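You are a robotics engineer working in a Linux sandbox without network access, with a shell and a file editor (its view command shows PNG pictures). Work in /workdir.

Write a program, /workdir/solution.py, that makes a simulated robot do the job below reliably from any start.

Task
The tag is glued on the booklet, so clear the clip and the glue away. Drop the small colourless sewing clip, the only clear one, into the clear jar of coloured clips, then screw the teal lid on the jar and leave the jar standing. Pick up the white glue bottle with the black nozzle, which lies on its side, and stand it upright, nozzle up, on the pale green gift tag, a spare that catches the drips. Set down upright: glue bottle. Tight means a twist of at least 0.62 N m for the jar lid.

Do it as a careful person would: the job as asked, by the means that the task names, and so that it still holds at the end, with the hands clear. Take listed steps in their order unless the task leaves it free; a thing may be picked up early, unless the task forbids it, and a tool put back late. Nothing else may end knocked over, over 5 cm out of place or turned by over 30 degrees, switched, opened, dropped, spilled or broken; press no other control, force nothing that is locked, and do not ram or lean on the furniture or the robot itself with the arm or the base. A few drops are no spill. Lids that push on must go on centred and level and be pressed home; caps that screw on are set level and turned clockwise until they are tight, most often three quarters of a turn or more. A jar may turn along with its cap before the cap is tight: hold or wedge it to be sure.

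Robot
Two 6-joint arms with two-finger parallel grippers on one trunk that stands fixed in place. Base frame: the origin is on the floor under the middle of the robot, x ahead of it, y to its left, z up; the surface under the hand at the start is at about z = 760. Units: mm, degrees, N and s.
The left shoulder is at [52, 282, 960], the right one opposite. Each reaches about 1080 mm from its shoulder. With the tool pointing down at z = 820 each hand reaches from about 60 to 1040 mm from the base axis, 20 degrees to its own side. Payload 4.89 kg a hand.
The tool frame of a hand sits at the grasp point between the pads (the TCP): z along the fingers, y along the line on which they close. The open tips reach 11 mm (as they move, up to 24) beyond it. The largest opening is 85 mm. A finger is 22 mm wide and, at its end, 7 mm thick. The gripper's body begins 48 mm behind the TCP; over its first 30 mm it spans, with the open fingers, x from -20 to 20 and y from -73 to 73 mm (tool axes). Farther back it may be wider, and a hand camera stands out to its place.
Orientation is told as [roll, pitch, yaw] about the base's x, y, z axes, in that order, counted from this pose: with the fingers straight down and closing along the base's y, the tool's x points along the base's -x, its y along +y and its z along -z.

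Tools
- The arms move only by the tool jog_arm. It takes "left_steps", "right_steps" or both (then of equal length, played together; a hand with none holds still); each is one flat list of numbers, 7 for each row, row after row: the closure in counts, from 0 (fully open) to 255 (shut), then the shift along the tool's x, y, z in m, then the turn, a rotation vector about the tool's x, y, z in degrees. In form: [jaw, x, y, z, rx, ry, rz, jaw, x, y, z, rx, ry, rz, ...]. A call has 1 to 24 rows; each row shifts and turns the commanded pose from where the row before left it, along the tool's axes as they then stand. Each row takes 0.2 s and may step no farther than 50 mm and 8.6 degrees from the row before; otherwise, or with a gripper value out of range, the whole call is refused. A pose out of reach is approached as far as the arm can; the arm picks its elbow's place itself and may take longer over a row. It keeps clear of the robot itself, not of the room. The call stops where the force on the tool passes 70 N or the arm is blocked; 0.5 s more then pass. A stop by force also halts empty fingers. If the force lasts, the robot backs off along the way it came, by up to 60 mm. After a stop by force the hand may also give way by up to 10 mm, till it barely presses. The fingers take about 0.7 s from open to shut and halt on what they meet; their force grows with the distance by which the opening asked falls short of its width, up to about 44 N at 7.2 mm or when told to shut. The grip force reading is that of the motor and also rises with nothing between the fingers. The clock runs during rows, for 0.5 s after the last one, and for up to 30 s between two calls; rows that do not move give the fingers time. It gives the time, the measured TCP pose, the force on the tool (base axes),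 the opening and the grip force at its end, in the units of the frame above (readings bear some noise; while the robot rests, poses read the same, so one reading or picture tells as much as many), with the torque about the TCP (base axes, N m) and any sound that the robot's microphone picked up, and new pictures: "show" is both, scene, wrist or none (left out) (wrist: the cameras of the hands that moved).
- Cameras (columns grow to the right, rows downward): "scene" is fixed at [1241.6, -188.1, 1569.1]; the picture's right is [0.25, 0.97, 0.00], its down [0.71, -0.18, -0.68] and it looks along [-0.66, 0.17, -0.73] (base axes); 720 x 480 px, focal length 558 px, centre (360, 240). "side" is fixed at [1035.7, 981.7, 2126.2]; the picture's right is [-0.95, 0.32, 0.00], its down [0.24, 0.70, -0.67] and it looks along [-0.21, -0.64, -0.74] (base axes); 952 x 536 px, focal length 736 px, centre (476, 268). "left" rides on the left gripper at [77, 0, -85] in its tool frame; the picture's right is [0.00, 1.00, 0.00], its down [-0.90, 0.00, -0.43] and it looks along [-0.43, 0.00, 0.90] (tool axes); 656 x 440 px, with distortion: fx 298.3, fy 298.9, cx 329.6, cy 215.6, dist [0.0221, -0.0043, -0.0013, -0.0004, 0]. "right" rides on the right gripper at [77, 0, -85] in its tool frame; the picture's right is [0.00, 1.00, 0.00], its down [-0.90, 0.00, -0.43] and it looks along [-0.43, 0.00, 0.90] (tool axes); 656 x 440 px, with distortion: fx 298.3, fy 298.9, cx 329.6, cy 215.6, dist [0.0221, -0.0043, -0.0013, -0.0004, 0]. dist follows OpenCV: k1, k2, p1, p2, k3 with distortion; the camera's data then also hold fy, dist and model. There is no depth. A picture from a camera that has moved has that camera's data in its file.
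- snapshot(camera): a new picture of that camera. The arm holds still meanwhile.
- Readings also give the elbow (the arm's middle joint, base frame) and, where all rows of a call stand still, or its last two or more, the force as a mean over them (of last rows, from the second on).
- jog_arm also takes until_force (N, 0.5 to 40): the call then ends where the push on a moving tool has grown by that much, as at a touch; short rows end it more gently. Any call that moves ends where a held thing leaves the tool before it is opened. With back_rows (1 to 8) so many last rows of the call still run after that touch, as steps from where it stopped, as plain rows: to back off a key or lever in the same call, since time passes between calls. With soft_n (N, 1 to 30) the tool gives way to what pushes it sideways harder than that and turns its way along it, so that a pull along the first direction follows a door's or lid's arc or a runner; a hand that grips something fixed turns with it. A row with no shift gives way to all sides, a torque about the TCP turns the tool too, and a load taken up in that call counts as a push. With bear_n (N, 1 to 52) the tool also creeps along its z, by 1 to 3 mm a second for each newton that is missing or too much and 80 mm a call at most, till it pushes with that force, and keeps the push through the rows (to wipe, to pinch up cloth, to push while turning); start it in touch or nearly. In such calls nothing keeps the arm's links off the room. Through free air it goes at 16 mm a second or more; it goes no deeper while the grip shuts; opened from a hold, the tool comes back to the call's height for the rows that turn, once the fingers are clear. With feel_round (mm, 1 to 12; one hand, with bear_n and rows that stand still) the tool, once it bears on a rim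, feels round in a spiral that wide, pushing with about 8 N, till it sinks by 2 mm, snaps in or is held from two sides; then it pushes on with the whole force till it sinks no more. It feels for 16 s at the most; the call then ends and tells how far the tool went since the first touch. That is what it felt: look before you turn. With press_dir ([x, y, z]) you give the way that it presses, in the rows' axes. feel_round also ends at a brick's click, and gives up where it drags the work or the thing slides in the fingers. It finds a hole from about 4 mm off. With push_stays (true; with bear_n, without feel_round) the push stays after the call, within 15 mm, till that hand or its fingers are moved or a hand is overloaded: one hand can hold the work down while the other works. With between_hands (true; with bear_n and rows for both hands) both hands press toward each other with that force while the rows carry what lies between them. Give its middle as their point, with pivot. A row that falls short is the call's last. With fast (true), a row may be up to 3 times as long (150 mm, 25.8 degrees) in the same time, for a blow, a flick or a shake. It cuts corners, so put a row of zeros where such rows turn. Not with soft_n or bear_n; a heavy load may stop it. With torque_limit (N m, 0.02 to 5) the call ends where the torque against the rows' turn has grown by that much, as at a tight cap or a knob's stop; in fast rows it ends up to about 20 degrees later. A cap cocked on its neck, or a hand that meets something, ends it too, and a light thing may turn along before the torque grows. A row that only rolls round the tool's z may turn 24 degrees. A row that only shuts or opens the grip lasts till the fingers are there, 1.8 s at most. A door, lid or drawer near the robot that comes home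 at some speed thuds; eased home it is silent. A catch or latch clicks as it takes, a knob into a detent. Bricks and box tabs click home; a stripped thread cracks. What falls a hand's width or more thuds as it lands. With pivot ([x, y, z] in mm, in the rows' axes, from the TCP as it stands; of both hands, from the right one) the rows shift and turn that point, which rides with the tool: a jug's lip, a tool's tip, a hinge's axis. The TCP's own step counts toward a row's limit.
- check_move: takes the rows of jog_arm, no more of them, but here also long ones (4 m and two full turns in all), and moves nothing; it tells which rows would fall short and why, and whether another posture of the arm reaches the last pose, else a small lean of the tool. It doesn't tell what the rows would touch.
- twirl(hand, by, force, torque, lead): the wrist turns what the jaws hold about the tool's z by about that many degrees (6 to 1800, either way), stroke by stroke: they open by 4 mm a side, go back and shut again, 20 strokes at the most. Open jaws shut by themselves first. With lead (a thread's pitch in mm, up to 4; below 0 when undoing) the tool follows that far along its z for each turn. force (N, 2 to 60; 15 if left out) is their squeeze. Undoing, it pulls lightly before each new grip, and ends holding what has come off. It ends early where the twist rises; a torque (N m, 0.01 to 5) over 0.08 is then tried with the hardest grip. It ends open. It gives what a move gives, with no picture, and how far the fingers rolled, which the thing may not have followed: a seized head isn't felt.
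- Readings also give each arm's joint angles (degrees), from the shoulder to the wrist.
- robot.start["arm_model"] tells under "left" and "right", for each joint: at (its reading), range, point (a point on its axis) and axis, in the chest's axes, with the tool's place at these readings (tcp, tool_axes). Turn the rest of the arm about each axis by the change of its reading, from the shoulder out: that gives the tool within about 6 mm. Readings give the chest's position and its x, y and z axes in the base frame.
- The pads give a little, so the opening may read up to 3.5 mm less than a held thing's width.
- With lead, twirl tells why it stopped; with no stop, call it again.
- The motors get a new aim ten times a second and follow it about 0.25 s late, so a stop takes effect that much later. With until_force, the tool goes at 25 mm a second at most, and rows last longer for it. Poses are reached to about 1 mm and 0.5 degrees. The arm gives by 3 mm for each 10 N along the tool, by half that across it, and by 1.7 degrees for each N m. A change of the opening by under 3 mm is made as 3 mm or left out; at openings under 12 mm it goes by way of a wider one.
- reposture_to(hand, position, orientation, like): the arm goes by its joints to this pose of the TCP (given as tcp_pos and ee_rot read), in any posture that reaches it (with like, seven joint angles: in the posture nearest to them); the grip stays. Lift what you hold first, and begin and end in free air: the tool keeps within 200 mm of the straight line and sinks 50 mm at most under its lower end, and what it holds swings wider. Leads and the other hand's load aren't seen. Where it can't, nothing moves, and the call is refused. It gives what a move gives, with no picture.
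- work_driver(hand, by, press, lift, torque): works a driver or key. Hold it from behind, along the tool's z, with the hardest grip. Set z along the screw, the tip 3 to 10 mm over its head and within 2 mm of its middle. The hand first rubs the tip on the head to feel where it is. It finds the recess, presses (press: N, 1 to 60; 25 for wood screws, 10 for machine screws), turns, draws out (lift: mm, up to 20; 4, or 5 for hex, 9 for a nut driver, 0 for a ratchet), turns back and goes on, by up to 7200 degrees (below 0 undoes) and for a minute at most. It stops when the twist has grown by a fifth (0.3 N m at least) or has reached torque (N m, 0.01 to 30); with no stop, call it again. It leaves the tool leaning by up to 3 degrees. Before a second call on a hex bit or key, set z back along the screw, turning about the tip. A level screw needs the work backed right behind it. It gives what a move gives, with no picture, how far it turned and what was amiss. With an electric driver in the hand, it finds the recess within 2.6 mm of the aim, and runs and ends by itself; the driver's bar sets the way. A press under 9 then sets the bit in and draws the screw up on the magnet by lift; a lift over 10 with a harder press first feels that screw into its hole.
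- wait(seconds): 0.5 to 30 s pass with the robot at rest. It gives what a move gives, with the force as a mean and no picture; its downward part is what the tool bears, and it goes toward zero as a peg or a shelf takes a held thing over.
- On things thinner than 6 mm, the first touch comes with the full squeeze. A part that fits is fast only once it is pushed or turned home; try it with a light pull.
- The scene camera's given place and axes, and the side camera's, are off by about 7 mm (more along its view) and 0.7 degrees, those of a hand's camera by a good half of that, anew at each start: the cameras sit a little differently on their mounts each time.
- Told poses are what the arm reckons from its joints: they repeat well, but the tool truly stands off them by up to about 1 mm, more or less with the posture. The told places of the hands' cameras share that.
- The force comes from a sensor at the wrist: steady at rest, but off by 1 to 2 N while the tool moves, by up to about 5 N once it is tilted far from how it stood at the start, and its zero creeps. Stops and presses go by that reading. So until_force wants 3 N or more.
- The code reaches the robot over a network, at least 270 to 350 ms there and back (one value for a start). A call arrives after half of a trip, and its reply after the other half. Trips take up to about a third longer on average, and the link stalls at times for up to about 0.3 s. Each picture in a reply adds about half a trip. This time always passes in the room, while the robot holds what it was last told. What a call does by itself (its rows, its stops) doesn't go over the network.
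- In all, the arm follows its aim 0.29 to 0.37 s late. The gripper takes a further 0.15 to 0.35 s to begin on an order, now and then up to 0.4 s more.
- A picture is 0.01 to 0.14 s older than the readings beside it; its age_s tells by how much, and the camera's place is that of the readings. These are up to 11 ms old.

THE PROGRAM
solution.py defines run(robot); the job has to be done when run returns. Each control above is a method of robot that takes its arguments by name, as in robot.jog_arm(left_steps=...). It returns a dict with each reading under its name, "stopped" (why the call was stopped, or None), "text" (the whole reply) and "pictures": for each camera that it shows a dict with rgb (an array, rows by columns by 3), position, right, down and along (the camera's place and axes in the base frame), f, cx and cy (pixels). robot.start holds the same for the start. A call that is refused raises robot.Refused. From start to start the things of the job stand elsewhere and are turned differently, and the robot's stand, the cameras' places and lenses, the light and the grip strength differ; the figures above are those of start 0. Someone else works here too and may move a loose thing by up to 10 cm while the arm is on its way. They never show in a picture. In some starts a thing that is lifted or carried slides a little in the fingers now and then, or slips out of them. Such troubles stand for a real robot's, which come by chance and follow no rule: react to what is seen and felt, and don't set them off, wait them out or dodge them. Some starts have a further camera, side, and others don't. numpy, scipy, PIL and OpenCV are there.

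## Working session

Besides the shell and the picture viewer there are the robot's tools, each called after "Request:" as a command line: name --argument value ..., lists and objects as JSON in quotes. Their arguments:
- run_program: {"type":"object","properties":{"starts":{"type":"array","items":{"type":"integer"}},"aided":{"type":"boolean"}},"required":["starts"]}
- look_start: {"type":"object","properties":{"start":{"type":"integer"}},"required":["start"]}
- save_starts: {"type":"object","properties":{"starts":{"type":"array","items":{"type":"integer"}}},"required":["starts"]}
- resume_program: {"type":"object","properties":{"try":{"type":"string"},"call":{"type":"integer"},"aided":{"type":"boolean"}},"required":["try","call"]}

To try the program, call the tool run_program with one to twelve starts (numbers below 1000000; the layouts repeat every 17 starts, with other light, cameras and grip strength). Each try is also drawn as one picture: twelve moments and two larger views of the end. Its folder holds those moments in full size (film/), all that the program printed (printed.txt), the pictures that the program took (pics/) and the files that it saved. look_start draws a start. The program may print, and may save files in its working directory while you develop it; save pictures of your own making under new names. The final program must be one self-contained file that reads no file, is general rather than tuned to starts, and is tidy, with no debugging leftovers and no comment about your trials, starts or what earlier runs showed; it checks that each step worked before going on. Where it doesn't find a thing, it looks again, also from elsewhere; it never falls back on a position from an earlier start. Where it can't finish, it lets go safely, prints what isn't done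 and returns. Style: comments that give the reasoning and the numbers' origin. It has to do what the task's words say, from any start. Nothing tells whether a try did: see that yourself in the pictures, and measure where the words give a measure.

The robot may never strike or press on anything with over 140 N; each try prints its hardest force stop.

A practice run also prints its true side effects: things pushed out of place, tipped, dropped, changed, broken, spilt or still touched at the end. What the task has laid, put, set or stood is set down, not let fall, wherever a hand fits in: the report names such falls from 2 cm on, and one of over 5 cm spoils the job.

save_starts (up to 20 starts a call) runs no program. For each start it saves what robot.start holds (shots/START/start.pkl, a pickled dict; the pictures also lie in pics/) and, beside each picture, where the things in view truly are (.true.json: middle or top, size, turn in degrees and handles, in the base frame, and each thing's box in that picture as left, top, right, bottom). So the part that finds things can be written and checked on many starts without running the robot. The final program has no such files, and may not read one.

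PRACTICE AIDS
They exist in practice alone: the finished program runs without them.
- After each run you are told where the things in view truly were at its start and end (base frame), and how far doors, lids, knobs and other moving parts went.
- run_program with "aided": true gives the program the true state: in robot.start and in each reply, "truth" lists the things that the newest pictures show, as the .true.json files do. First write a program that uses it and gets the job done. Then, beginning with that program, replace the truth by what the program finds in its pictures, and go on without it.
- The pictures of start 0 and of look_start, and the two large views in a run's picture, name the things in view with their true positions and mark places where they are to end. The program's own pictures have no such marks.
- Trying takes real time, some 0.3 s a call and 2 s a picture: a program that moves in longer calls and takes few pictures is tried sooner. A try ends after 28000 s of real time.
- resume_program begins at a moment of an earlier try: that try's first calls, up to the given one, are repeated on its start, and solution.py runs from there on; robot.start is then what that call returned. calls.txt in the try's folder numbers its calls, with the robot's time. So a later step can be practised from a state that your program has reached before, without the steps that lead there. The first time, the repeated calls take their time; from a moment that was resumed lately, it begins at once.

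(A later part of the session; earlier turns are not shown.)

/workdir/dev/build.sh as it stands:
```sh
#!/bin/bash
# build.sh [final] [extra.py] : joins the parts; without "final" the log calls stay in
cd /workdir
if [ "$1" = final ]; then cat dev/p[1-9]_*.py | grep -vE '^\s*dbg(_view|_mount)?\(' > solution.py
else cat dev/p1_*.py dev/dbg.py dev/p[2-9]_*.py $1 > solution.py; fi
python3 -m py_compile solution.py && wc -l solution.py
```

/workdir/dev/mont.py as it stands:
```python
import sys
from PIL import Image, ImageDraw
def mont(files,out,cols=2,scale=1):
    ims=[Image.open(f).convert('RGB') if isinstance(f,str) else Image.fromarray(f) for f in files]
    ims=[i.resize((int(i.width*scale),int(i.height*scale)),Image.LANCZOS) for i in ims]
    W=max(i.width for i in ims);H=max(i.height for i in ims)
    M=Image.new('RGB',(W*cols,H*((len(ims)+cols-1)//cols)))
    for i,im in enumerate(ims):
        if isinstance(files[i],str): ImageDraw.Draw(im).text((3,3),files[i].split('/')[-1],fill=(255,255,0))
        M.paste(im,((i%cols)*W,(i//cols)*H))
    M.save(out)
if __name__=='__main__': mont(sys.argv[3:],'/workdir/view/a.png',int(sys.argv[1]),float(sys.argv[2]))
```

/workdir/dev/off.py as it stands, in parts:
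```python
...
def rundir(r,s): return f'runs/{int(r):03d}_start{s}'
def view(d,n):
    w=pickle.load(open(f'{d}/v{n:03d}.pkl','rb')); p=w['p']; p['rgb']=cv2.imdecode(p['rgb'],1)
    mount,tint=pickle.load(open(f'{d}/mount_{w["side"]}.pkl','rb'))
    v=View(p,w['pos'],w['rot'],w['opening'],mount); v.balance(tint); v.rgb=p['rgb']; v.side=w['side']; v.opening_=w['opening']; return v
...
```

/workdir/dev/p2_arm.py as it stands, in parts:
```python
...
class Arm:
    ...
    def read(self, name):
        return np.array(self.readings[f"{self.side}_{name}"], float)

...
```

```bash
cd /workdir; sed -n 230,630p dev/p6_job.py
```

```text
        """Carries a load to above the open jar, till a look from there confirms the jar's place; returns the yaw."""
        for _ in range(5):
            yaws = sorted(range(-90, 91, 30), key=abs)
            poses = [(at(self.jar, SAFE - 15) - pointing_down(yaw) @ at(held, 0), pointing_down(yaw)) for yaw in yaws]
            choice = next((k for k, pose in enumerate(poses) if hand.reaches(pose, raised(pose, -40)) is not None), None)
            if choice is None:
                raise Trouble(f"the jar is out of the {hand.side} hand's reach")
            hand.travel(*poses[choice], SAFE - 15, step=25.0)
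            found = find_jar(hand.look(), self.jar)
            dbg("over jar", found, self.jar)
            if found is None:
                found = find_jar(hand.look_at(self.jar, 340, SAFE), self.jar)
                if found is None:
                    raise Trouble("the jar is no longer in sight")
            elif apart(found, self.jar) < 6:
                self.jar = found
                return yaws[choice]
            self.jar = found
        raise Trouble("the jar's place could not be confirmed")

    # ---- the lid

    def plan_screwing(self):
        """Which hand holds the jar and from where, and which turns the lid from which yaw.

        The holder comes in low from its own side. The turning hand keeps its camera on the far side of the jar
        from it, and its knuckles 45 degrees or more round from the holder's camera.
        """
        plans = []
        for holder, bearing in itertools.product(self.hands, range(90, 141, 5)):
            turner = self.left if holder is self.right else self.right
            bearing *= -holder.outward
            hold = self.holding_pose(bearing)
            way = [(hold[0] - back * heading(bearing), hold[1]) for back in (HOLD_STAND_OFF, HOLD_STAND_OFF / 2, 0)]
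            gap = self.room(way, WIDE_OPEN, ["jar"], floor=DESK + 6)
            top = at(self.jar, RIM + LID_BELOW_TCP)
            first = bearing - 180 + STROKE / 2
            strokes = [(top + rise * UP, pointing_down(first - by)) for rise, by in ((45, 0), (-10, 0), (-10, STROKE))]
            if (gap > 1 and holder.reaches(raised(way[0], 110), *way) is not None and turner.reaches(*strokes) is not None
                    and (self.lid_on_jar or self.lid_grasp(turner, first) is not None)):
                # Best is a holder with room to both sides and its wrist well above the desk.
                wrist = holder.forward(holder.solve(*hold))[2][3, 2] - DESK
                plans.append((2 * min(gap, 20) + min(wrist, 160) - abs(abs(bearing) - 110) / 5 + 5 * (holder is self.right),
                              holder, bearing, turner, first))
        if not plans:
            raise Trouble("the hands cannot both get at the jar")
        return max(plans, key=lambda plan: plan[0])[1:]

    def holding_pose(self, bearing):
        rot = tool_axes(heading(bearing) - np.tan(np.radians(HOLD_DIP)) * UP, UP)
        return at(self.jar, DESK + HOLD_HEIGHT) - HOLD_SHORT * heading(bearing), rot

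    def hold_jar(self, holder, bearing):
        """Takes the jar from the side, checking its place on the way in, since a touch would only push it."""
        holder.set_opening(WIDE_OPEN)
        pos, rot = self.holding_pose(bearing)
        holder.travel(pos - HOLD_STAND_OFF * heading(bearing) + 80 * UP, rot, self.over)
        for height in (80, 0):
            pos, rot = self.holding_pose(bearing)
            if holder.feel(pos - HOLD_STAND_OFF * heading(bearing) + height * UP, rot, force=8.0, step=12.0):
                raise Trouble("the holding hand met something on its way to the jar")
            self.jar_in(holder.look(), 8)
        holder.move(*self.holding_pose(bearing), step=12.0)
        holder.grasp("jar", 2 * JAR_RADIUS - 5, 2 * JAR_RADIUS + 2)

    def lid_grasp(self, hand, yaw):
        """A grasp on the lid on the desk, as near to this yaw as the things beside it allow, or None."""
        poses = ((self.lid + LID_BELOW_TCP * UP, pointing_down(yaw + by)) for by in sorted(range(-180, 180, 15), key=abs))
        return next((pose for pose in poses if self.room([pose], LID_OPENING, ["lid"]) > 5
                     and hand.reaches(raised(pose, 45), pose) is not None), None)

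    def come_to_lid(self, hand, yaw):
        """Brings the hand over the lid on the desk, till a look from there confirms the lid's place."""
        for _ in range(4):
            pose = self.lid_grasp(hand, yaw)
            if pose is None:
                raise Trouble(f"the {hand.side} hand cannot get at the lid")
            hand.set_opening(WIDE_OPEN)
            hand.travel(*raised(pose, 40), self.over if apart(hand.pos, pose[0]) > 15 else pose[0][2] + 40)
            found = find_lid(hand.look())
            dbg("over lid", found, self.lid)
            if found is None:
                found = find_lid(hand.look_at(self.lid, 340, self.over))
                if found is None:
                    raise Trouble("the lid is no longer in sight")
            elif apart(found, self.lid) < 5:
                self.lid = found
                return
            self.lid = found
        raise Trouble("the lid's place could not be confirmed")

    def pick_lid(self, hand, yaw):
        if not self.lid_on_jar:
            self.come_to_lid(hand, yaw)
        grip = self.lid + LID_BELOW_TCP * UP
        hand.set_opening(LID_OPENING)
        hand.move(grip + 16 * UP, step=12.0)
        if hand.feel(grip) and hand.pos[2] > grip[2] + 3:
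            raise Trouble("the fingertips did not come down beside the lid")
        hand.grasp("lid", 2 * LID_RADIUS - 4, 2 * LID_RADIUS + 2)
        hand.rise(SAFE - 20)

    def lid_in_hand(self, hand, view):
        """The held lid's foot and axis in the tool frame."""
        found = find_lid_near(view, hand.pos + LID_BELOW_TCP * hand.rot[:, 2], -hand.rot[:, 2])
        if found is None:
            raise Trouble("the lid does not show between the fingers")
        foot, axis = hand.rot.T @ (found[0] - hand.pos), hand.rot.T @ found[1]
        dbg("lid in hand", foot, axis)
        # Slid up by more than 8 mm, it would leave the fingertips to land on the jar's shoulder.
        if abs(foot[0]) > 8 or not LID_BELOW_TCP - 8 < foot[2] < LID_BELOW_TCP + 7 or abs(axis[0]) > 0.2:
            raise Trouble("the lid has slid too far in the fingers")
        return at((foot[0], 0.0), foot[2]), axis

    def seat_lid(self, hand, yaw):
        """Sets the held lid level on the jar's neck, and lets go of it there."""
        rim = at(self.jar, RIM)
        for _ in range(3):
            hand.travel(rim + (LID_BELOW_TCP + 22) * UP, pointing_down(yaw), SAFE - 23, step=25.0)
            foot, axis = self.lid_in_hand(hand, hand.look())
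            rot = pointing_down(yaw) @ turn((0, 1, 0), np.degrees(np.arcsin(axis[0])))
            on_rim = rim - rot @ foot
            hand.move(on_rim + 6 * UP, rot, step=10.0)
            hand.feel(on_rim - (NECK_DEPTH + 3) * UP, rot, step=2.0)
            dbg("lid touch", hand.pos - on_rim, hand.read("wrist_force"))
            if hand.holds() and hand.pos[2] > on_rim[2] - NECK_DEPTH + 2.5:
                # It rests on the rim: with under 1 mm of play the last bit is found by feel.
                hand.jog([[0] * 6] * 2, bear_n=8, feel_round=4)
                dbg("felt round", hand.pos - on_rim, hand.readings["stopped"])
            if not hand.holds():
                raise Trouble("the lid has left the fingers")
            if hand.pos[2] < on_rim[2] - NECK_DEPTH / 2:
                hand.release(LID_OPENING)
                self.lid = rim - NECK_DEPTH * UP
                return
        raise Trouble("the lid does not find the jar's neck")

    def lid_sits_level(self, hand, yaw):
        """Looks from just above whether the lid on the jar is level and down on the neck."""
        hand.set_opening(LID_OPENING)
        hand.travel(self.lid + (LID_BELOW_TCP + 20) * UP, pointing_down(yaw), SAFE - 32, step=15.0)
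        found = find_lid_near(hand.look(), self.lid, UP)
        dbg("seated", found, self.lid, self.jar)
        if found is None:
            raise Trouble("the lid does not show on the jar")
        seat = at(self.jar, RIM - NECK_DEPTH - THREAD_PITCH * self.turned / 360)
        level = self.turned > 0 or found[1][2] > np.cos(np.radians(5)) and np.linalg.norm(found[0] - seat) < 4.5
        self.lid = seat if level else found[0]
        return level

    def screw_lid(self, hand, first):
        """Turns the lid clockwise, stroke by stroke, till the wrist feels that it is tight; False if it jams."""
        while self.turned < 900:
            hand.move(self.lid + LID_BELOW_TCP * UP, pointing_down(first), step=5.0)
            stroke, twist = self.turn_lid(hand)
            jammed = self.turned == 0 and twist > TWIST_ENOUGH      # a true thread takes most of a turn
            if not jammed:
                hand.release(LID_OPENING)
                self.turned += stroke
                self.lid[2] = RIM - NECK_DEPTH - THREAD_PITCH * min(self.turned / 360, 1.0)
                if twist > TWIST_ENOUGH:
                    return True
            # Back by the same rows: the load leaves the arm off its commanded pose till it next moves.
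            hand.jog([[0, 0, 0, 0, 0, -stroke / 6]] * 6)
            if jammed:
                hand.release(LID_OPENING)
                return False
        raise Trouble("the lid does not get tight")

    def turn_lid(self, hand):
        """Grips the lid and turns it by one stroke at most; returns the turn and the greatest twist."""
        idle = hand.read("wrist_torque")[2]
        hand.grasp("lid", 2 * LID_RADIUS - 4, 2 * LID_RADIUS + 2)
        stroke, twist = 0.0, 0.0
        while stroke < STROKE - 1 and twist < TWIST_WANTED - 0.04:
            # The twist is read at rest after each short turn, so that it cannot overshoot by much. The first turn
            # is the shortest, since the last stroke may have left the lid nearly tight.
            step = float(np.clip((TWIST_WANTED - twist) / TWIST_PER_DEGREE, 2.0, STROKE - stroke + 1 if stroke else 6.0))
            if hand.jog([[0, 0, THREAD_PITCH * step / 360, 0, 0, step]]) or not hand.holds():
                raise Trouble("the hand was stopped while it turned the lid")
            stroke += step
            before, twist = twist, max(twist, hand.read("wrist_torque")[2] - idle)
            dbg("   turn", round(self.turned + stroke), round(hand.read("wrist_torque")[2] - idle, 2), hand.pos, hand.read("wrist_force"))
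            if TWIST_ENOUGH < twist < before + 0.01:
                break       # a weaker grip slips round the lid here, but past what is needed
        return stroke, twist

    def jar_in(self, view, reach):
        """Renews the jar's place from a close view: by its rings, or by the lid where that hides too much of them."""
        place, strength = jar_near(view, self.jar, reach)
        dbg("jar_in", strength, place, self.jar)
        if strength < 0.01:
            place = find_lid(view, self.lid[2]) if self.lid_on_jar else None
        if place is None or apart(place, self.jar) > reach:
            raise Trouble("the jar is no longer where it was")
        self.jar = at(place, DESK)

    def locate_jar_and_lid(self):
        """An earlier attempt may have left the lid on the jar; its size in the picture tells how high it lies."""
        hand = min(self.hands, key=lambda hand: apart(hand.points[0], self.jar) - 200 * (hand in self.out))
        self.use(hand)
        view = hand.look_at(self.jar, 340, self.over)
        on_top = find_lid(view, RIM - NECK_DEPTH)
        if on_top is not None and apart(on_top, self.jar) < 130:
            self.lid, self.jar = on_top, jar_near(view, at(on_top, DESK), 16)[0]
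            return
        if self.lid_on_jar:
            self.lid, self.turned = at(self.lid, DESK), 0.0
        for name in {"jar", "lid"} - self.note(view):
            self.locate(name, hand)

    def close_jar(self):
        self.locate_jar_and_lid()
        holder, bearing, turner, first = self.plan_screwing()
        dbg("plan", holder.side, bearing, first)
        self.use(holder)
        self.hold_jar(holder, bearing)
        self.use(holder, turner)
        # The arms' readings disagree by a mm or two, so the turning hand looks for itself.
        self.jar_in(turner.look_at(self.jar + 54 * UP, 150, self.over, [first - STROKE / 2]), 6)
        for _ in range(4):
            if self.lid_on_jar and self.lid_sits_level(turner, first) and self.screw_lid(turner, first):
                break
            self.pick_lid(turner, first)
            self.seat_lid(turner, first)
        else:
            raise Trouble("the lid does not take the thread")
        turner.move(at(turner.pos, SAFE + 40), pointing_down(first - STROKE / 2))
        self.use(holder)
        holder.release(WIDE_OPEN)
        holder.move(holder.pos - HOLD_STAND_OFF * heading(bearing), step=15.0)
        self.jar_in(holder.look(), 6)       # the closed jar still stands in its place

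    # ---- the bottle

    def bottle_grasp(self, base, axis, side, along=STAND_GRIP, lean=STAND_LEAN):
        """A grasp from one side of the bottle. A positive lean has the wrist towards the nozzle and the camera
        towards the base."""
        z = turn(np.cross(side, axis), lean) @ -side
        return base + along * axis - BOTTLE_SET_BACK * z, tool_axes(z, side)

    def fits(self, pose, gap):
        """Whether the open hand can come to this pose on the bottle, and leave it, with that much room."""
        return self.room([pose, drawn_back(pose, BOTTLE_STAND_OFF)], BOTTLE_OPENING, ["bottle"]) > gap

    def carry(self, hand, start, end, base, axis):
        """Poses that lead the bottle low from one pose of the hand to above another, or None if there are none."""
        load = (lathed(BODY_PROFILE, base, axis) - start[0]) @ start[1]
        for lift in (25, 50, 95) if upright(axis) else (50, 70, 95, 130):
            height = max(start[0][2] + lift, end[0][2] + 25)
            lifted, above = (at(start[0], height), start[1]), (at(end[0], height), end[1])
            way = [lifted] + between(lifted, above, 10)
            if (min((pos + load @ rot.T)[:, 2].min() for pos, rot in way) > DESK + 18
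                    and self.room(way, 2 * BOTTLE_RADIUS, ["bottle"], load) > 15):
                poses = drawn_back(start, BOTTLE_STAND_OFF), start, *way, end, drawn_back(end, BOTTLE_STAND_OFF)
                return None if hand.reaches(*poses) is None else way
        return None

    def plan_standing(self, hand, base, axis):
        """The hand, grasp, way and end pose that stand the bottle on the tag, or None."""
        # The camera ends 30 mm over the desk, so the hand comes from the near side, off the cluttered mat.
        sides = [-heading(yaw) for yaw in sorted(range(-105, 106, 15), key=abs)]
        ends = [self.bottle_grasp(self.tag, UP, side) for side in sides]
        for side in sides if upright(axis) else [UP]:
            grasp = self.bottle_grasp(base, axis, side)
            if hand.solve(*grasp) is None or not self.fits(grasp, 8):
                continue
            turns = [np.linalg.norm(rotation_between(grasp[1], end[1])) for end in ends]
            for end in (ends[k] for k in np.argsort(turns) if turns[k] < 125):
                way = self.carry(hand, grasp, end, base, axis) if self.fits(end, 12) else None
                if way is not None:
                    return hand, grasp, way, end
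        return None

    def plan_relay(self, base, axis, clearance):
        """The hand, grasp, way and end pose that lay the bottle on bare desk, whence it can be stood; or None."""
        grasps = [self.bottle_grasp(base, axis, UP, 55.0, lean) for lean in (-35, -25, -42, -15, 15, 25, 35)]
        spots = [(np.array([x, y, LYING_LEVEL - 2]), by) for x in range(560, 801, 30) for y in range(-420, 301, 30)
                 for by in range(-90, 91, 30)]
        spots.sort(key=lambda spot: apart(spot[0], base) + apart(spot[0], self.tag) / 2 + 1.5 * abs(spot[1]))
        for next_hand, hand in itertools.product((self.right, self.left), repeat=2):
            usable = [grasp for grasp in grasps
                      if hand.reaches(drawn_back(grasp, BOTTLE_STAND_OFF), grasp) is not None and self.fits(grasp, 4)]
            for grasp, (middle, by) in itertools.product(usable[:2], spots):
                swung = turn(UP, by)
                new_axis = swung @ axis
                new_base = middle - 70 * new_axis
                end = new_base + swung @ (grasp[0] - base), swung @ grasp[1]
                # The open fingers need 42 mm to either side of the axis.
                if (clearance(new_base + np.arange(0, BOTTLE_LENGTH, 12)[:, None] * new_axis).min() > 48
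                        and self.fits(end, 15)):
                    way = self.carry(hand, grasp, end, base, axis)
                    if way is not None and self.plan_standing(next_hand, new_base, new_axis) is not None:
                        return hand, grasp, way, end
        return None

    def confirm_bottle(self, view):
        base, axis = self.bottle
        if upright(axis):
            found = find_upright_bottle(view, base, axis)
            there = found is not None and apart(found[0], base) < 10 and found[1][2] > np.cos(np.radians(8))
        else:
            there = lies_at(view, base, axis)
        if not there:
            raise Trouble("the bottle is not where it should be")

    def pick_bottle(self, hand, grasp):
        """Takes the bottle; returns its base and axis in the tool frame."""
        base, axis = self.bottle
        self.use(hand)
        hand.set_opening(WIDE_OPEN)
        hand.travel(*drawn_back(grasp, BOTTLE_STAND_OFF), self.over)
        self.confirm_bottle(hand.look())
        hand.set_opening(BOTTLE_OPENING)
        hand.move(*drawn_back(grasp, 50), step=15.0)
        if hand.feel(*grasp, force=5.0, step=5.0) and np.linalg.norm(hand.pos - grasp[0]) > 4:
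            raise Trouble("the fingers met something beside the bottle")
        self.confirm_bottle(hand.look())
        hand.grasp("bottle", 2 * BOTTLE_RADIUS - 5, 2 * BOTTLE_RADIUS + 3)
        return hand.rot.T @ (base - hand.pos), hand.rot.T @ axis

    def relay_bottle(self, hand, grasp, way, end):
        base, axis = self.pick_bottle(hand, grasp)
        hand.follow(way, 20.0)
        hand.set_down(*end, 12.0)
        self.bottle = hand.pos + hand.rot @ base, hand.rot @ axis
        hand.release(BOTTLE_OPENING)
        hand.back_off(BOTTLE_STAND_OFF)

    def raise_bottle(self, hand, grasp, way, end):
        """Stands the bottle on the tag; tells whether a look afterwards shows it there."""
        base, axis = self.pick_bottle(hand, grasp)
        hand.follow(way, 15.0)
        view = hand.look()
        found = find_upright_bottle(view, hand.pos + hand.rot @ base, hand.rot @ axis) if hand.holds() else None
        if found is None:
            raise Trouble("the bottle does not show between the fingers")
        hide_bottle(view, *found)
        tag = find_tag(view)
        dbg("bottle in hand", found, tag, self.tag)
        # The hand makes up for what the bottle has tipped between the pads, as far as its camera clears the desk.
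        base, across = hand.rot.T @ (found[0] - hand.pos), hand.rot[:, 1]
        rot = turn(across, np.degrees(np.arcsin(np.cross(found[1], UP) @ across))) @ hand.rot
        for place in (tag, self.tag):
            pose = None if place is None else (place - rot @ base, rot)
            if pose and self.room([pose], BOTTLE_OPENING, ["bottle"]) > 8 and hand.reaches(raised(pose, 25), pose) is not None:
                break
        else:
            raise Trouble("the bottle has tipped too far in the fingers")
        hand.set_down(*pose, 20.0)
        self.bottle = at(place, DESK), UP
        hand.release(BOTTLE_OPENING)
        hand.back_off(BOTTLE_STAND_OFF)
        view = hand.look()
        self.confirm_bottle(view)
        return on_tag(view, self.bottle[0])

    def stand_bottle(self):
        self.over = DESK + BOTTLE_LENGTH + 70       # from now on the bottle may be standing
        for _ in range(5):
            self.locate("bottle", self.right)
            base, axis = self.bottle
            # A tag beside the bottle was in that view too, unless the bottle hides it.
            if self.tag is None or apart(self.tag, base) > 150:
                self.locate("tag", self.right)
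            elif upright(axis) and on_tag(self.right.look_at(base, 340, self.over), base):
                return
            plan = self.plan_standing(self.right, base, axis) or self.plan_standing(self.left, base, axis)
            if plan is not None:
                if self.raise_bottle(*plan):
                    return
                continue
            if not upright(axis):
                self.use(self.right)
                clearance = bare_desk(self.right.look_at(np.array([680.0, -150.0, DESK]), 420, self.over))
                plan = self.plan_relay(base, axis, clearance)
            if plan is None:
                raise Trouble("there is no way to bring the bottle to the tag")
            self.relay_bottle(*plan)
        raise Trouble("the bottle does not come to stand on the tag")


def run(robot):
    job = Job(robot)
    steps = [(job.survey, "look the desk over"), (job.drop_clip, "drop the clear clip into the jar"),
             (job.close_jar, "screw the lid on the jar"), (job.stand_bottle, "stand the glue bottle on the green tag")]
    for number, (step, words) in enumerate(steps):
        for _ in range(ATTEMPTS):
            try:
                step()
                break
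            except (Trouble, robot.Refused) as trouble:
                print(f"Could not {words}: {trouble}.")
                dbg("TROUBLE", trouble)
                job.let_go()
        else:
            print("Not done: " + "; ".join(words for _, words in steps[number:]) + ".")
            return
    job.let_go()
    print("Done.")
```

```bash
cd /workdir; cp dev/x.py dev/x017.py; dev/build.sh final; grep -n dbg solution.py; cat dev/dbg.py dev/inj.py dev/lg.sh dev/sh.py; ls runs/017_start29 runs/017_start29/film; cat runs/017_start29/printed.txt
```

```text
1492 solution.py
import pickle as _pk
np.set_printoptions(precision=1,suppress=True,linewidth=200)
_R={'n':0,'readings':{}}
def dbg(*a):
    with open('log.txt','a') as f: print('%.0f'%_R['readings'].get('t',0),*[(np.round(x,2).tolist() if isinstance(x,np.ndarray) else round(x,3) if isinstance(x,float) else x) for x in a],file=f)
def dbg_view(h,p):
    _R['readings']=h.readings; _R['n']+=1
    _pk.dump(dict(p={k:(v if k!='rgb' else cv2.imencode('.png',v)[1]) for k,v in p.items()},pos=h.pos,rot=h.rot,opening=h.opening,mount=h.mount,tint=h.desk_tint,side=h.side),open('v%03d.pkl'%_R['n'],'wb'))
    dbg('view',_R['n'],h.side,h.pos)
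def dbg_mount(h):
    _pk.dump((h.mount,h.desk_tint),open('mount_%s.pkl'%h.side,'wb')); dbg('mount',h.side,h.mount)

# ---- practice only: lets the held thing go in mid-carry, once for each kind listed
_INJ={'todo':None,'what':None,'rng':None,'left':0}
_jog0=Arm.jog; _grasp0=Hand.grasp
def _grasp(self,what,a,b):
    _grasp0(self,what,a,b)
    if _INJ['rng'] is None:
        _INJ['rng']=np.random.default_rng(int(abs(self.robot.start['pictures']['scene']['position'][0])*1000)); _INJ['todo']=list(INJECT)
    _INJ['what']=None
    if what!='jar' and _INJ['todo'] and _INJ['todo'][0][0]==what and (what!='lid' or self.pos[2]<800):
        _,lo,hi=_INJ['todo'].pop(0); _INJ['what']=(what,self.side); _INJ['left']=int(_INJ['rng'].integers(lo,hi+1))
def _jog(self,rows,**o):
    if _INJ['what'] and _INJ['what'][1]==self.side and self.closure==255 and not o:
        if len(rows)>_INJ['left']:
            k=_INJ['left']; what=_INJ['what'][0]; _INJ['what']=None
            c=int(np.interp(self.opening+9,OPENINGS,CLOSURES)); flat=[]
            for i,row in enumerate(rows[:min(k+4,24)]): flat+=[255 if i<k else c,*(float(v)/1000 for v in row[:3]),*(float(v) for v in row[3:])]
            flat+=[c,0,0,0,0,0,0]*min(3,24-len(flat)//7)
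            self.readings.update(self.robot.jog_arm(**{f"{self.side}_steps":flat})); _jog0(self,[[0]*6])
            dbg('INJECTED',what,self.pos,self.opening); return 'stopped: practice drop'
        _INJ['left']-=len(rows)
    elif self.closure!=255 and _INJ['what'] and _INJ['what'][1]==self.side: _INJ['what']=None
    return _jog0(self,rows,**o)
Arm.jog=_jog; Hand.grasp=_grasp
#!/bin/bash
# lg.sh RUN START [grep -v pattern]
grep -vE "saw |bottle\?|^[0-9]+ view|${3:-zzzz}" runs/$(printf %03d $1)_start$2/log.txt | sed 's/array(//g; s/np.float64(//g' | cut -c1-${W:-170}
# sh.py cols scale R:S:N ...
exec(open('/workdir/dev/off.py').read())
ims=[]
for a in sys.argv[3:]:
    r,s,ns=a.split(':')
    for n in ns.split(','):
        im=view(rundir(r,s),int(n)).rgb.copy(); cv2.putText(im,f'{s}:{n}',(5,20),0,0.7,(255,255,0),2); ims.append(im)
mont(ims,'view/a.png',int(sys.argv[1]),float(sys.argv[2]))
runs/017_start29:
calls.txt
film
film.png
log.txt
mount_left.pkl
mount_right.pkl
pics
printed.txt
solution.py
v001.pkl
v002.pkl
v003.pkl
v004.pkl
v005.pkl
v006.pkl
v007.pkl
v008.pkl
v009.pkl
v010.pkl
v011.pkl
v012.pkl
v013.pkl
v014.pkl
v015.pkl
v016.pkl
v017.pkl
v018.pkl
v019.pkl
v020.pkl
v021.pkl
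v022.pkl
v023.pkl
v024.pkl
v025.pkl
v026.pkl
v027.pkl
v028.pkl
v029.pkl
v030.pkl
v031.pkl
v032.pkl
v033.pkl
v034.pkl
v035.pkl
v036.pkl
v037.pkl
v038.pkl
v039.pkl
v040.pkl
v041.pkl
v042.pkl
v043.pkl
v044.pkl
v045.pkl
v046.pkl
v047.pkl
v048.pkl
v049.pkl
v050.pkl
v051.pkl
v052.pkl
v053.pkl
v054.pkl
v055.pkl
v056.pkl
v057.pkl
v058.pkl
v059.pkl
v060.pkl

runs/017_start29/film:
00_0s.png
01_38s.png
02_83s.png
03_108s.png
04_158s.png
05_221s.png
06_311s.png
07_450s.png
08_627s.png
09_744s.png
10_891s.png
11_1039s.png
Could not drop the clear clip into the jar: the left arm was stopped: practice drop.
Could not drop the clear clip into the jar: the fingers shut to 0 mm, which is not the clip.
Could not screw the lid on the jar: the left arm was stopped: practice drop.
Could not screw the lid on the jar: the lid does not find the jar's neck.
Could not screw the lid on the jar: the lid does not find the jar's neck.
Could not screw the lid on the jar: the lid does not find the jar's neck.
Could not screw the lid on the jar: the lid does not find the jar's neck.
Could not screw the lid on the jar: the lid does not find the jar's neck.
Not done: screw the lid on the jar; stand the glue bottle on the green tag.
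```

```bash
cd /workdir; dev/lg.sh 017 29 'bottle\?' | head -120
```

```text
grep: runs/015_start29/log.txt: No such file or directory
```

```bash
cd /workdir; dev/lg.sh 17 29 | head -70; grep -n "view" runs/017_start29/log.txt | head -40 | cut -c1-100; cat dev/off.py
```

```text
26 mount left [70.96, 1.16, -79.87, -20.19, -20.19, 88.39]
58 mount right [72.93, -2.29, -78.87, -19.76, -19.83, 88.25]
58 clip [870.8, 45.91, 766.0] 79.38 left [870.8, 45.91, 786.24] [-0.0, 0.0, 24.59]
75   close [(0.9029138955027692, [871.2,  46.3, 766. ]), 82.87499526371282)]
85 grasp clip 9.9 [871.4, 46.1, 787.8]
89 INJECTED clip [871.3, 46.3, 869.5] 0.0
89 TROUBLE the left arm was stopped: practice drop
96 clip [871.18, 46.27, 761.65] -100.62 left [871.18, 46.27, 786.24] [-0.0, 0.0, 24.59]
106   close [(0.9936221020115585, [870.1,  43.6, 766. ]), 72.07207687687495)]
115 grasp clip 0.0 [869.8, 44.1, 787.9]
115 TROUBLE the fingers shut to 0 mm, which is not the clip
124 clip [870.09, 43.56, 761.65] -100.62 left [870.09, 43.56, 786.24] [-0.0, 0.0, 24.59]
134   close [(0.7819524195597841, [885.1, 134.9, 766. ]), 76.46413044996679)]
134 clip [885.06, 134.88, 766.0] 76.464 left [885.06, 134.88, 786.24] [-0.0, 0.0, 24.59]
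142   close [(0.9792335483321524, [884.8, 134.4, 766. ]), 75.37911598795658)]
152 grasp clip 9.9 [885.3, 134.5, 787.7]
160 over jar [750.14, 30.09, 760.0] [749.94, 28.29, 760.0]
165 at mouth [0.0, -0.2, 0.0] 0.077 [0.06, -0.39, -0.39]
177 plan right 110.0 -28.0
192 jar_in 0.113 [749.54, 30.69, 760.0] [749.54, 29.69, 760.0]
198 jar_in 0.077 [749.14, 32.29, 760.0] [749.54, 30.69, 760.0]
203 grasp jar 56.8 [751.1, 24.8, 789.3]
209 jar_in 0.105 [749.94, 29.49, 760.0] [749.14, 32.29, 760.0]
218 over lid [750.04, 160.19, 760.0] [749.76, 159.61, 760.0]
227 grasp lid 52.0 [750.3, 160.2, 784.8]
231 INJECTED lid [750.4, 160.1, 874.1] 0.0
231 TROUBLE the left arm was stopped: practice drop
253 plan right 110.0 -28.0
268 jar_in 0.122 [749.06, 30.19, 760.0] [749.26, 29.39, 760.0]
275 jar_in 0.08 [748.46, 32.19, 760.0] [749.06, 30.19, 760.0]
280 grasp jar 56.8 [750.6, 24.5, 789.8]
286 jar_in 0.113 [749.06, 28.99, 760.0] [748.46, 32.19, 760.0]
296 over lid [755.6, 160.05, 760.0] [755.28, 159.42, 760.0]
305 grasp lid 50.3 [755.9, 160.4, 784.1]
310 near [0.99, -0.3, -2.23] 1.0
310 lid in hand [-1.01, 0.2, 26.23] [-0.01, -0.0, -1.0]
315 lid touch [0.35, 0.11, -1.82] [0.4, 0.6, 1.0]
331 felt round [0.65, 9.01, -1.92] None
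333 miss [-0.1, 0.5, -3.6] [0.4, 0.3, 0.0]
335 near [1.02, -0.3, -2.27] 1.0
335 lid in hand [-1.04, 0.2, 26.27] [-0.01, -0.0, -1.0]
340 lid touch [0.19, -0.05, -1.96] [0.2, 0.1, 1.2]
357 felt round [-3.51, 5.65, -2.06] None
359 miss [0.0, 0.6, -4.5] [0.3, -0.5, 0.0]
362 near [1.36, -0.46, -2.77] 1.0
362 lid in hand [-1.41, 0.26, 26.77] [0.01, -0.0, -1.0]
367 lid touch [0.09, -0.05, -2.68] [0.4, 0.1, 1.1]
374 felt round [2.69, 0.05, -2.48] stopped in row 2 (left hand): it sank and bears again, or is held from two sides; the commanded pose is now the measured one
374 TROUBLE the lid does not find the jar's neck
406 plan right 110.0 -28.0
421 jar_in 0.118 [749.26, 31.59, 760.0] [749.66, 31.19, 760.0]
427 jar_in 0.082 [748.46, 33.59, 760.0] [749.26, 31.59, 760.0]
432 grasp jar 56.4 [751.4, 25.3, 788.8]
438 jar_in 0.105 [749.86, 31.39, 760.0] [748.46, 33.59, 760.0]
447 over lid [755.65, 160.18, 760.0] [755.51, 159.93, 760.0]
456 grasp lid 50.3 [755.7, 160.4, 784.1]
461 near [1.49, -0.45, -2.68] 1.0
461 lid in hand [-1.53, 0.31, 26.68] [0.01, 0.0, -1.0]
466 lid touch [-0.29, -0.31, -2.19] [0.6, 0.7, 2.2]
483 felt round [-4.59, -1.11, -2.49] None
484 miss [-1.3, 0.3, -4.8] [0.4, -0.4, -0.5]
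488 near [1.56, -0.5, -2.72] 1.0
488 lid in hand [-1.6, 0.29, 26.73] [0.01, 0.0, -1.0]
493 lid touch [-0.4, 0.39, -2.34] [0.0, 0.0, 0.7]
509 felt round [-0.4, -9.61, -2.64] None
510 miss [-0.8, 0.0, -4.6] [-0.3, -0.3, -0.0]
514 near [1.53, -0.43, -2.69] 1.0
514 lid in hand [-1.57, 0.34, 26.69] [0.01, 0.0, -1.0]
519 lid touch [-0.52, -0.1, -2.3] [0.7, -0.3, 1.4]
536 felt round [-0.52, -3.3, -2.2] None
1:6 view 1 left [620.5, 200.1, 1020.1]
2:11 view 2 left [829.2, 160.4, 949.1]
3:16 view 3 left [840.4, 150.2, 960.3]
4:26 view 4 left [779.2, 60.6, 960.2]
25:38 view 5 right [620.1, -199.9, 1020.7]
26:42 view 6 right [829.9, -158.7, 950.1]
27:48 view 7 right [840.0, -149.6, 961.2]
28:58 view 8 right [780.1, -60.1, 960.3]
72:75 view 9 left [870.3, 45.8, 840.7]
78:106 view 10 left [871.1, 46.7, 840.9]
83:134 view 11 left [869.9, 43.9, 841.0]
86:142 view 12 left [885.3, 134.6, 841.3]
89:160 view 13 left [749.2, 29.2, 879.4]
91:165 view 14 left [750.2, 29.7, 853.2]
93:174 view 15 left [767.1, 29.3, 934.2]
94:177 view 16 left [750.9, 28.9, 1013.1]
102:192 view 17 right [771.8, -29.8, 868.4]
104:198 view 18 right [770.8, -28.3, 789.4]
107:209 view 19 left [761.7, -5.4, 880.9]
109:218 view 20 left [749.3, 160.0, 823.8]
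114:253 view 21 left [750.6, 29.2, 1014.1]
118:268 view 22 right [771.0, -29.6, 869.4]
120:275 view 23 right [771.0, -28.7, 788.8]
123:286 view 24 left [762.4, -6.1, 880.3]
125:296 view 25 left [755.1, 159.3, 823.7]
128:310 view 26 left [748.4, 28.9, 871.3]
134:335 view 27 left [749.4, 29.0, 871.5]
140:362 view 28 left [749.2, 29.0, 872.3]
146:406 view 29 left [750.4, 28.6, 1011.3]
154:421 view 30 right [771.8, -28.7, 868.7]
156:427 view 31 right [770.3, -26.8, 789.7]
159:438 view 32 left [761.2, -4.0, 881.3]
161:447 view 33 left [755.0, 159.7, 824.1]
164:461 view 34 left [749.6, 31.2, 871.3]
170:488 view 35 left [750.2, 32.0, 871.2]
176:514 view 36 left [750.1, 30.9, 871.7]
183:570 view 37 left [751.4, 30.9, 1012.9]
191:586 view 38 right [771.7, -27.3, 868.6]
193:592 view 39 right [769.6, -27.2, 789.7]
196:604 view 40 left [760.7, -4.4, 880.5]
# offline helpers: loads the parts and saved views
import sys,glob,json,os,pickle,time
from PIL import Image
os.chdir('/workdir'); sys.path.insert(0,'/workdir/dev')
from mont import mont
for f in sorted(glob.glob('dev/p[1-9]_*.py')): exec(compile(open(f).read(),f,'exec'))
np.set_printoptions(precision=2,suppress=True,linewidth=200)
def dbg(*a): pass
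def loud():
    global dbg
    dbg=print
def rundir(r,s): return f'runs/{int(r):03d}_start{s}'
def view(d,n):
    w=pickle.load(open(f'{d}/v{n:03d}.pkl','rb')); p=w['p']; p['rgb']=cv2.imdecode(p['rgb'],1)
    mount,tint=pickle.load(open(f'{d}/mount_{w["side"]}.pkl','rb'))
    v=View(p,w['pos'],w['rot'],w['opening'],mount); v.balance(tint); v.rgb=p['rgb']; v.side=w['side']; v.opening_=w['opening']; return v
def allviews(d): return [view(d,int(f[-7:-4])) for f in sorted(glob.glob(d+'/v???.pkl'))]
def show(d,ns,cols=3,scale=0.8):
    ims=[]
    for n in ns:
        im=view(d,n).rgb.copy(); cv2.putText(im,str(n),(5,20),0,0.7,(255,255,0),2); ims.append(im)
    mont(ims,'view/a.png',cols,scale)
def truth(s):
    T={}
    for f in glob.glob(f'shots/{s%17}/pics/*.true.json'):
        for t in json.load(open(f))['things']:
            n=t['name']
            if n=='sewing clip' and (t['tilt']!=0 or t['foot_top_z'][0]!=762): continue
            if n in('plain gift tag','tag end') and t['centre'][1]>100: continue
            T[n]=t
    if 'jar lid' not in T: T['jar lid']={'centre':list(np.add(T['clip jar']['centre'],(0,130,-27)))}
    if 'glue bottle' not in T: T['glue bottle']={'centre':list(np.add(T['clip jar']['centre'],(201,-16,-11)))}
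    return T
def rgbat(v,pts): return cv2.remap(v.rgb,v.pixels(pts).astype(np.float32),None,cv2.INTER_LINEAR)
class Fake:
    def __init__(s,n): s.start=pickle.load(open(f'shots/{n%17}/start.pkl','rb'))
def fakejob(n):
    J=Job(Fake(n)); T=truth(n); g=lambda k:np.array(T[k]['centre'],float)
    J.jar=at(g('clip jar'),DESK); J.lid=at(g('jar lid'),DESK); J.bottle=(at(g('glue bottle')-73*heading(56),781),heading(56))
    J.tag=g('plain gift tag')+((g('tag end')-g('plain gift tag'))/3 if 'tag end' in T else 0)
    return J,T
```

```bash
cd /workdir; python3 dev/sh.py 3 0.8 17:29:19,20,21,24,25,26
```

```text
(no output)
```

View /workdir/view/a.png

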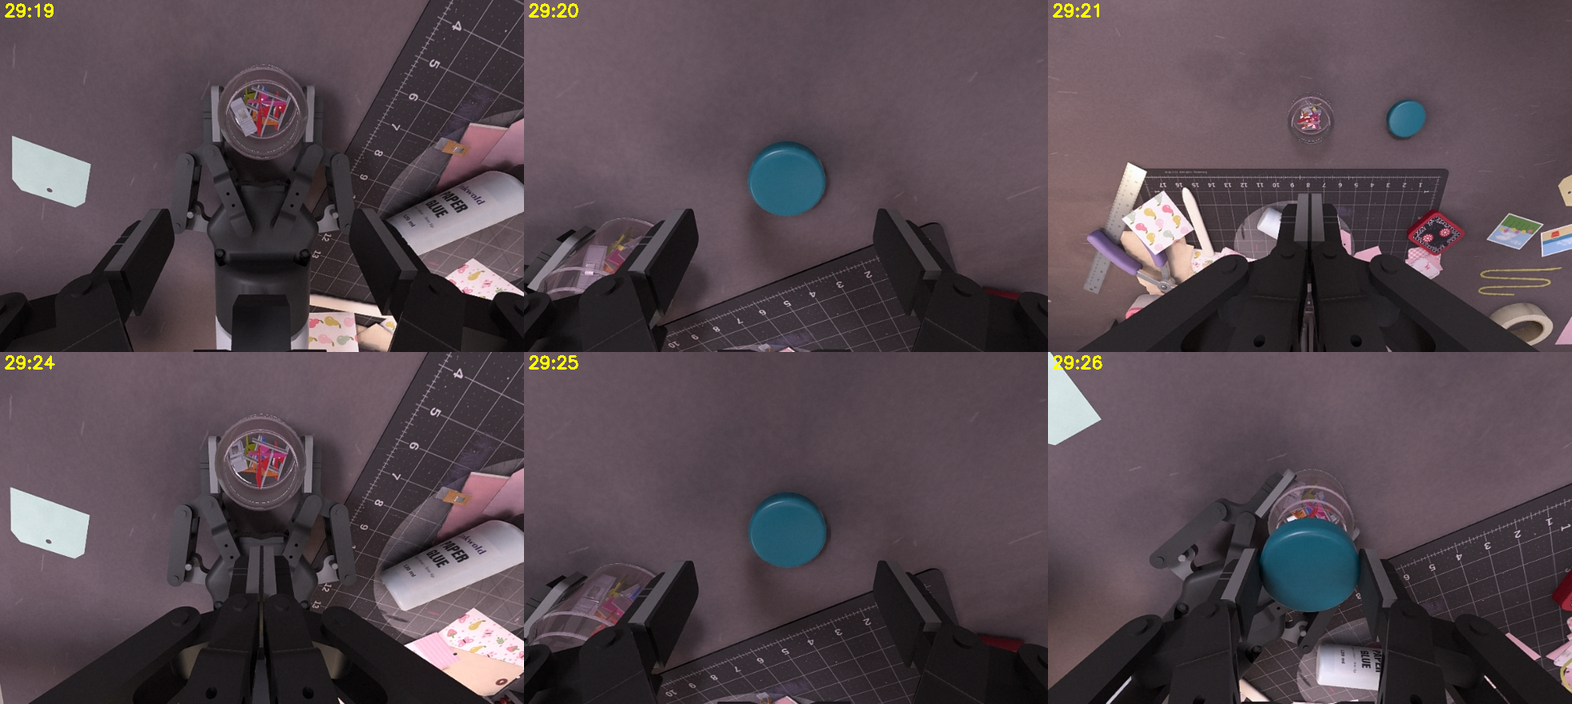

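```bash
cd /workdir; for s in 20 21 22 23 24 25 26 27; do echo == $s; dev/lg.sh 16 $s | grep -E "grasp lid|lid in hand|lid touch|felt|seated|jar_in" | head -9 | cut -c1-140; done; for s in 28 30 31; do echo == $s;  dev/lg.sh 17 $s | grep -E "INJ|grasp lid|lid in hand|lid touch|felt|seated" | head -12| cut -c1-140; done
```

```text
== 20
124 jar_in 0.118 [750.18, 79.81, 760.0] [749.58, 80.41, 760.0]
130 jar_in 0.094 [749.78, 80.61, 760.0] [750.18, 79.81, 760.0]
142 jar_in 0.113 [750.38, 80.01, 760.0] [749.78, 80.61, 760.0]
158 grasp lid 51.7 [749.2, 210.9, 784.8]
163 lid in hand [-1.77, 0.25, 26.15] [-0.01, 0.0, -1.0]
167 lid touch [0.35, 0.12, -1.44] [-0.4, 0.6, 0.4]
176 felt round [-1.05, -2.08, -8.74] stopped in row 2 (left hand): it sank and bears again, or is held from two sides; the commanded pose is
182 seated ([749.7,  77.9, 817.8]), [-0.,  0.,  1.])) [750.38, 80.01, 819.0] [750.38, 80.01, 760.0]
186 grasp lid 51.7 [749.6, 79.2, 844.0]
== 21
120 jar_in 0.119 [750.36, 30.17, 760.0] [749.96, 29.77, 760.0]
126 jar_in 0.09 [749.36, 31.37, 760.0] [750.36, 30.17, 760.0]
139 jar_in 0.109 [749.96, 29.77, 760.0] [749.36, 31.37, 760.0]
155 grasp lid 52.2 [750.1, 159.9, 784.2]
161 lid in hand [-0.95, 0.09, 26.48] [-0.0, -0.0, -1.0]
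165 lid touch [-0.07, -0.55, -2.28] [0.0, 0.4, 0.6]
168 felt round [0.43, -0.25, -9.48] stopped in row 2 (left hand): it sank and bears again, or is held from two sides; the commanded pose is 
174 seated ([750.2,  29.4, 816.7]), [-0.,  0.,  1.])) [749.96, 29.77, 819.0] [749.96, 29.77, 760.0]
179 grasp lid 52.2 [750.0, 29.3, 843.2]
== 22
125 jar_in 0.106 [699.8, 80.16, 760.0] [700.0, 79.56, 760.0]
131 jar_in 0.066 [699.4, 81.96, 760.0] [699.8, 80.16, 760.0]
144 jar_in 0.107 [700.8, 80.16, 760.0] [699.4, 81.96, 760.0]
161 grasp lid 51.7 [700.9, 210.0, 784.6]
167 lid in hand [-0.81, 0.2, 25.56] [0.01, 0.0, -1.0]
171 lid touch [0.13, 0.21, -0.86] [0.3, 1.1, 1.2]
174 felt round [0.73, -0.09, -7.96] stopped in row 2 (left hand): it sank and bears again, or is held from two sides; the commanded pose is 
181 seated ([701.2,  80.3, 818.5]), [-0.,  0.,  1.])) [700.8, 80.16, 819.0] [700.8, 80.16, 760.0]
186 grasp lid 51.7 [701.0, 80.3, 842.7]
== 23
125 jar_in 0.129 [750.05, -20.14, 760.0] [749.85, -19.94, 760.0]
132 jar_in 0.1 [749.85, -18.94, 760.0] [750.05, -20.14, 760.0]
143 jar_in 0.099 [749.05, -20.34, 760.0] [749.85, -18.94, 760.0]
160 grasp lid 52.0 [750.1, 109.2, 784.2]
166 lid in hand [-0.81, 0.11, 24.9] [0.01, -0.0, -1.0]
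170 lid touch [0.37, -0.24, -0.91] [0.5, 0.3, 1.4]
175 felt round [1.57, 0.06, -8.21] stopped in row 2 (left hand): it sank and bears again, or is held from two sides; the commanded pose is n
182 seated ([749.8, -20.4, 819.2]), [-0.,  0.,  1.])) [749.05, -20.34, 819.0] [749.05, -20.34, 760.0]
187 grasp lid 52.0 [749.2, -19.6, 843.1]
== 24
114 jar_in 0.116 [749.98, 31.08, 760.0] [749.38, 30.08, 760.0]
119 jar_in 0.08 [749.58, 32.68, 760.0] [749.98, 31.08, 760.0]
132 jar_in 0.116 [750.78, 30.28, 760.0] [749.58, 32.68, 760.0]
148 grasp lid 51.8 [750.7, 160.0, 784.4]
154 lid in hand [-0.48, -0.04, 25.71] [-0.01, 0.0, -1.0]
159 lid touch [0.08, -0.28, -8.61] [1.1, 0.0, 0.3]
166 seated ([751.1,  29.8, 817.4]), [-0.,  0.,  1.])) [750.78, 30.28, 819.0] [750.78, 30.28, 760.0]
170 grasp lid 51.8 [750.6, 30.5, 843.5]
187 grasp lid 51.8 [750.8, 30.3, 842.8]
== 25
124 jar_in 0.13 [699.6, 30.2, 760.0] [699.8, 30.0, 760.0]
130 jar_in 0.092 [699.2, 31.2, 760.0] [699.6, 30.2, 760.0]
143 jar_in 0.107 [699.6, 29.8, 760.0] [699.2, 31.2, 760.0]
160 grasp lid 51.5 [700.2, 160.0, 784.1]
166 lid in hand [-0.67, 0.09, 24.87] [-0.01, 0.0, -1.0]
170 lid touch [-0.32, -0.23, -1.07] [-0.2, -0.1, 0.9]
173 felt round [0.88, -0.33, -7.97] stopped in row 2 (left hand): it sank and bears again, or is held from two sides; the commanded pose is 
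180 seated ([700.4,  29.2, 818.3]), [-0.,  0.,  1.])) [699.6, 29.8, 819.0] [699.6, 29.8, 760.0]
185 grasp lid 51.5 [700.1, 29.8, 843.2]
== 26
134 jar_in 0.13 [750.0, 30.2, 760.0] [749.4, 29.6, 760.0]
141 jar_in 0.081 [749.6, 31.6, 760.0] [750.0, 30.2, 760.0]
152 jar_in 0.117 [750.2, 30.2, 760.0] [749.6, 31.6, 760.0]
171 grasp lid 52.1 [750.7, 159.7, 784.7]
176 lid in hand [-0.17, -0.01, 25.16] [-0.01, 0.0, -1.0]
180 lid touch [0.22, 0.03, -0.66] [-0.3, 0.1, 0.5]
199 felt round [1.12, -0.17, -7.96] None
206 seated ([751.1,  29.6, 818.4]), [-0.,  0.,  1.])) [750.2, 30.2, 819.0] [750.2, 30.2, 760.0]
211 grasp lid 52.1 [750.3, 30.3, 842.7]
== 27
120 jar_in 0.118 [749.69, 81.06, 760.0] [749.89, 80.26, 760.0]
126 jar_in 0.094 [749.09, 81.66, 760.0] [749.69, 81.06, 760.0]
139 jar_in 0.102 [749.89, 80.66, 760.0] [749.09, 81.66, 760.0]
155 grasp lid 51.5 [750.0, 210.2, 784.7]
161 lid in hand [-1.02, 0.09, 26.46] [-0.01, -0.0, -1.0]
165 lid touch [-0.05, -0.29, -1.85] [-0.5, -0.9, 0.6]
169 felt round [0.55, -0.09, -8.95] stopped in row 2 (left hand): it sank and bears again, or is held from two sides; the commanded pose is 
175 seated ([750.3,  80.1, 817.7]), [-0.,  0.,  1.])) [749.89, 80.66, 819.0] [749.89, 80.66, 760.0]
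180 grasp lid 51.5 [749.7, 81.0, 843.0]
== 28
92 INJECTED clip [793.4, 96.9, 880.4] 0.0
203 grasp lid 52.0 [750.0, 159.6, 784.6]
210 INJECTED lid [749.7, 159.2, 809.8] 0.0
280 grasp lid 52.0 [749.1, 161.0, 784.4]
286 lid in hand [-0.85, 0.11, 25.85] [-0.01, 0.0, -1.0]
290 lid touch [0.27, 0.28, -1.54] [1.0, 0.7, 1.6]
298 felt round [-1.13, -2.22, -8.44] stopped in row 2 (left hand): it sank and bears again, or is held from two sides; the commanded pose is
304 seated ([748.7,  27.8, 817.9]), [-0.,  0.,  1.])) [749.8, 29.8, 819.0] [749.8, 29.8, 760.0]
309 grasp lid 52.0 [748.9, 29.0, 843.5]
326 grasp lid 51.5 [748.9, 28.8, 842.7]
344 grasp lid 50.4 [749.2, 28.6, 841.7]
362 grasp lid 51.3 [749.3, 28.9, 840.8]
== 30
90 INJECTED clip [813.9, 47.0, 880.7] 0.0
347 grasp lid 52.1 [800.2, 160.3, 784.6]
353 INJECTED lid [800.1, 73.3, 873.2] 0.0
425 grasp lid 51.2 [805.1, 139.3, 783.7]
430 lid in hand [-1.28, 0.33, 25.59] [0.01, 0.0, -1.0]
435 lid touch [0.35, 0.35, -1.7] [0.2, 0.5, 1.3]
441 felt round [2.95, -0.75, -1.6] stopped in row 2 (left hand): it sank and bears again, or is held from two sides; the commanded pose is n
445 lid in hand [-1.36, 0.3, 25.68] [0.02, -0.0, -1.0]
449 lid touch [-0.07, -0.14, -1.3] [0.3, 0.7, 0.2]
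467 felt round [-0.87, 2.36, -1.8] None
472 lid in hand [-1.22, 0.3, 25.41] [0.02, -0.0, -1.0]
476 lid touch [-0.3, -0.02, -1.53] [0.4, 0.1, 0.6]
== 31
89 INJECTED clip [763.1, 49.3, 879.9] 0.0
240 grasp lid 51.6 [747.9, 160.5, 784.4]
247 INJECTED lid [749.5, 29.8, 872.5] 0.0
319 grasp lid 51.1 [724.4, 121.3, 783.9]
324 lid in hand [-1.13, 0.0, 25.85] [-0.01, 0.0, -1.0]
328 lid touch [-0.03, -0.16, -1.44] [0.1, 0.0, 0.5]
346 felt round [-1.13, -0.76, -1.54] None
350 lid in hand [-0.92, -0.02, 25.61] [-0.02, -0.0, -1.0]
354 lid touch [-0.79, -0.58, -1.08] [0.5, 0.2, 0.6]
372 felt round [-1.69, -1.18, -1.18] None
377 lid in hand [-1.07, 0.03, 25.81] [-0.02, 0.0, -1.0]
381 lid touch [0.5, 0.07, -1.39] [0.4, -0.7, 1.2]
```

```bash
cd /workdir; cat > dev/t30.py <<'E'
exec(open('/workdir/dev/off.py').read())
d=rundir(17,29)
ims=[]
for n in (20,25): ims.append(cv2.resize(view(d,n).rgb[150:300,230:430],None,fx=3.5,fy=3.5,interpolation=cv2.INTER_CUBIC))
ims.append(cv2.resize(view(d,26).rgb[130:355,190:490],(700,525),interpolation=cv2.INTER_CUBIC))
d=rundir(16,20)
import re
n=[int(l.split()[2]) for l in open(d+'/log.txt') if ' view ' in l or 'lid in hand' in l and 0]
L=open(d+'/log.txt').read().split('\n')
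i=[k for k,l in enumerate(L) if 'lid in hand' in l][0]
n=int([l for l in L[:i] if ' view ' in l][-1].split()[2])
ims.append(cv2.resize(view(d,n).rgb[130:355,190:490],(700,525),interpolation=cv2.INTER_CUBIC))
mont(ims,'view/a.png',2,1.0)
E
python3 dev/t30.py
```

```text
(no output)
```

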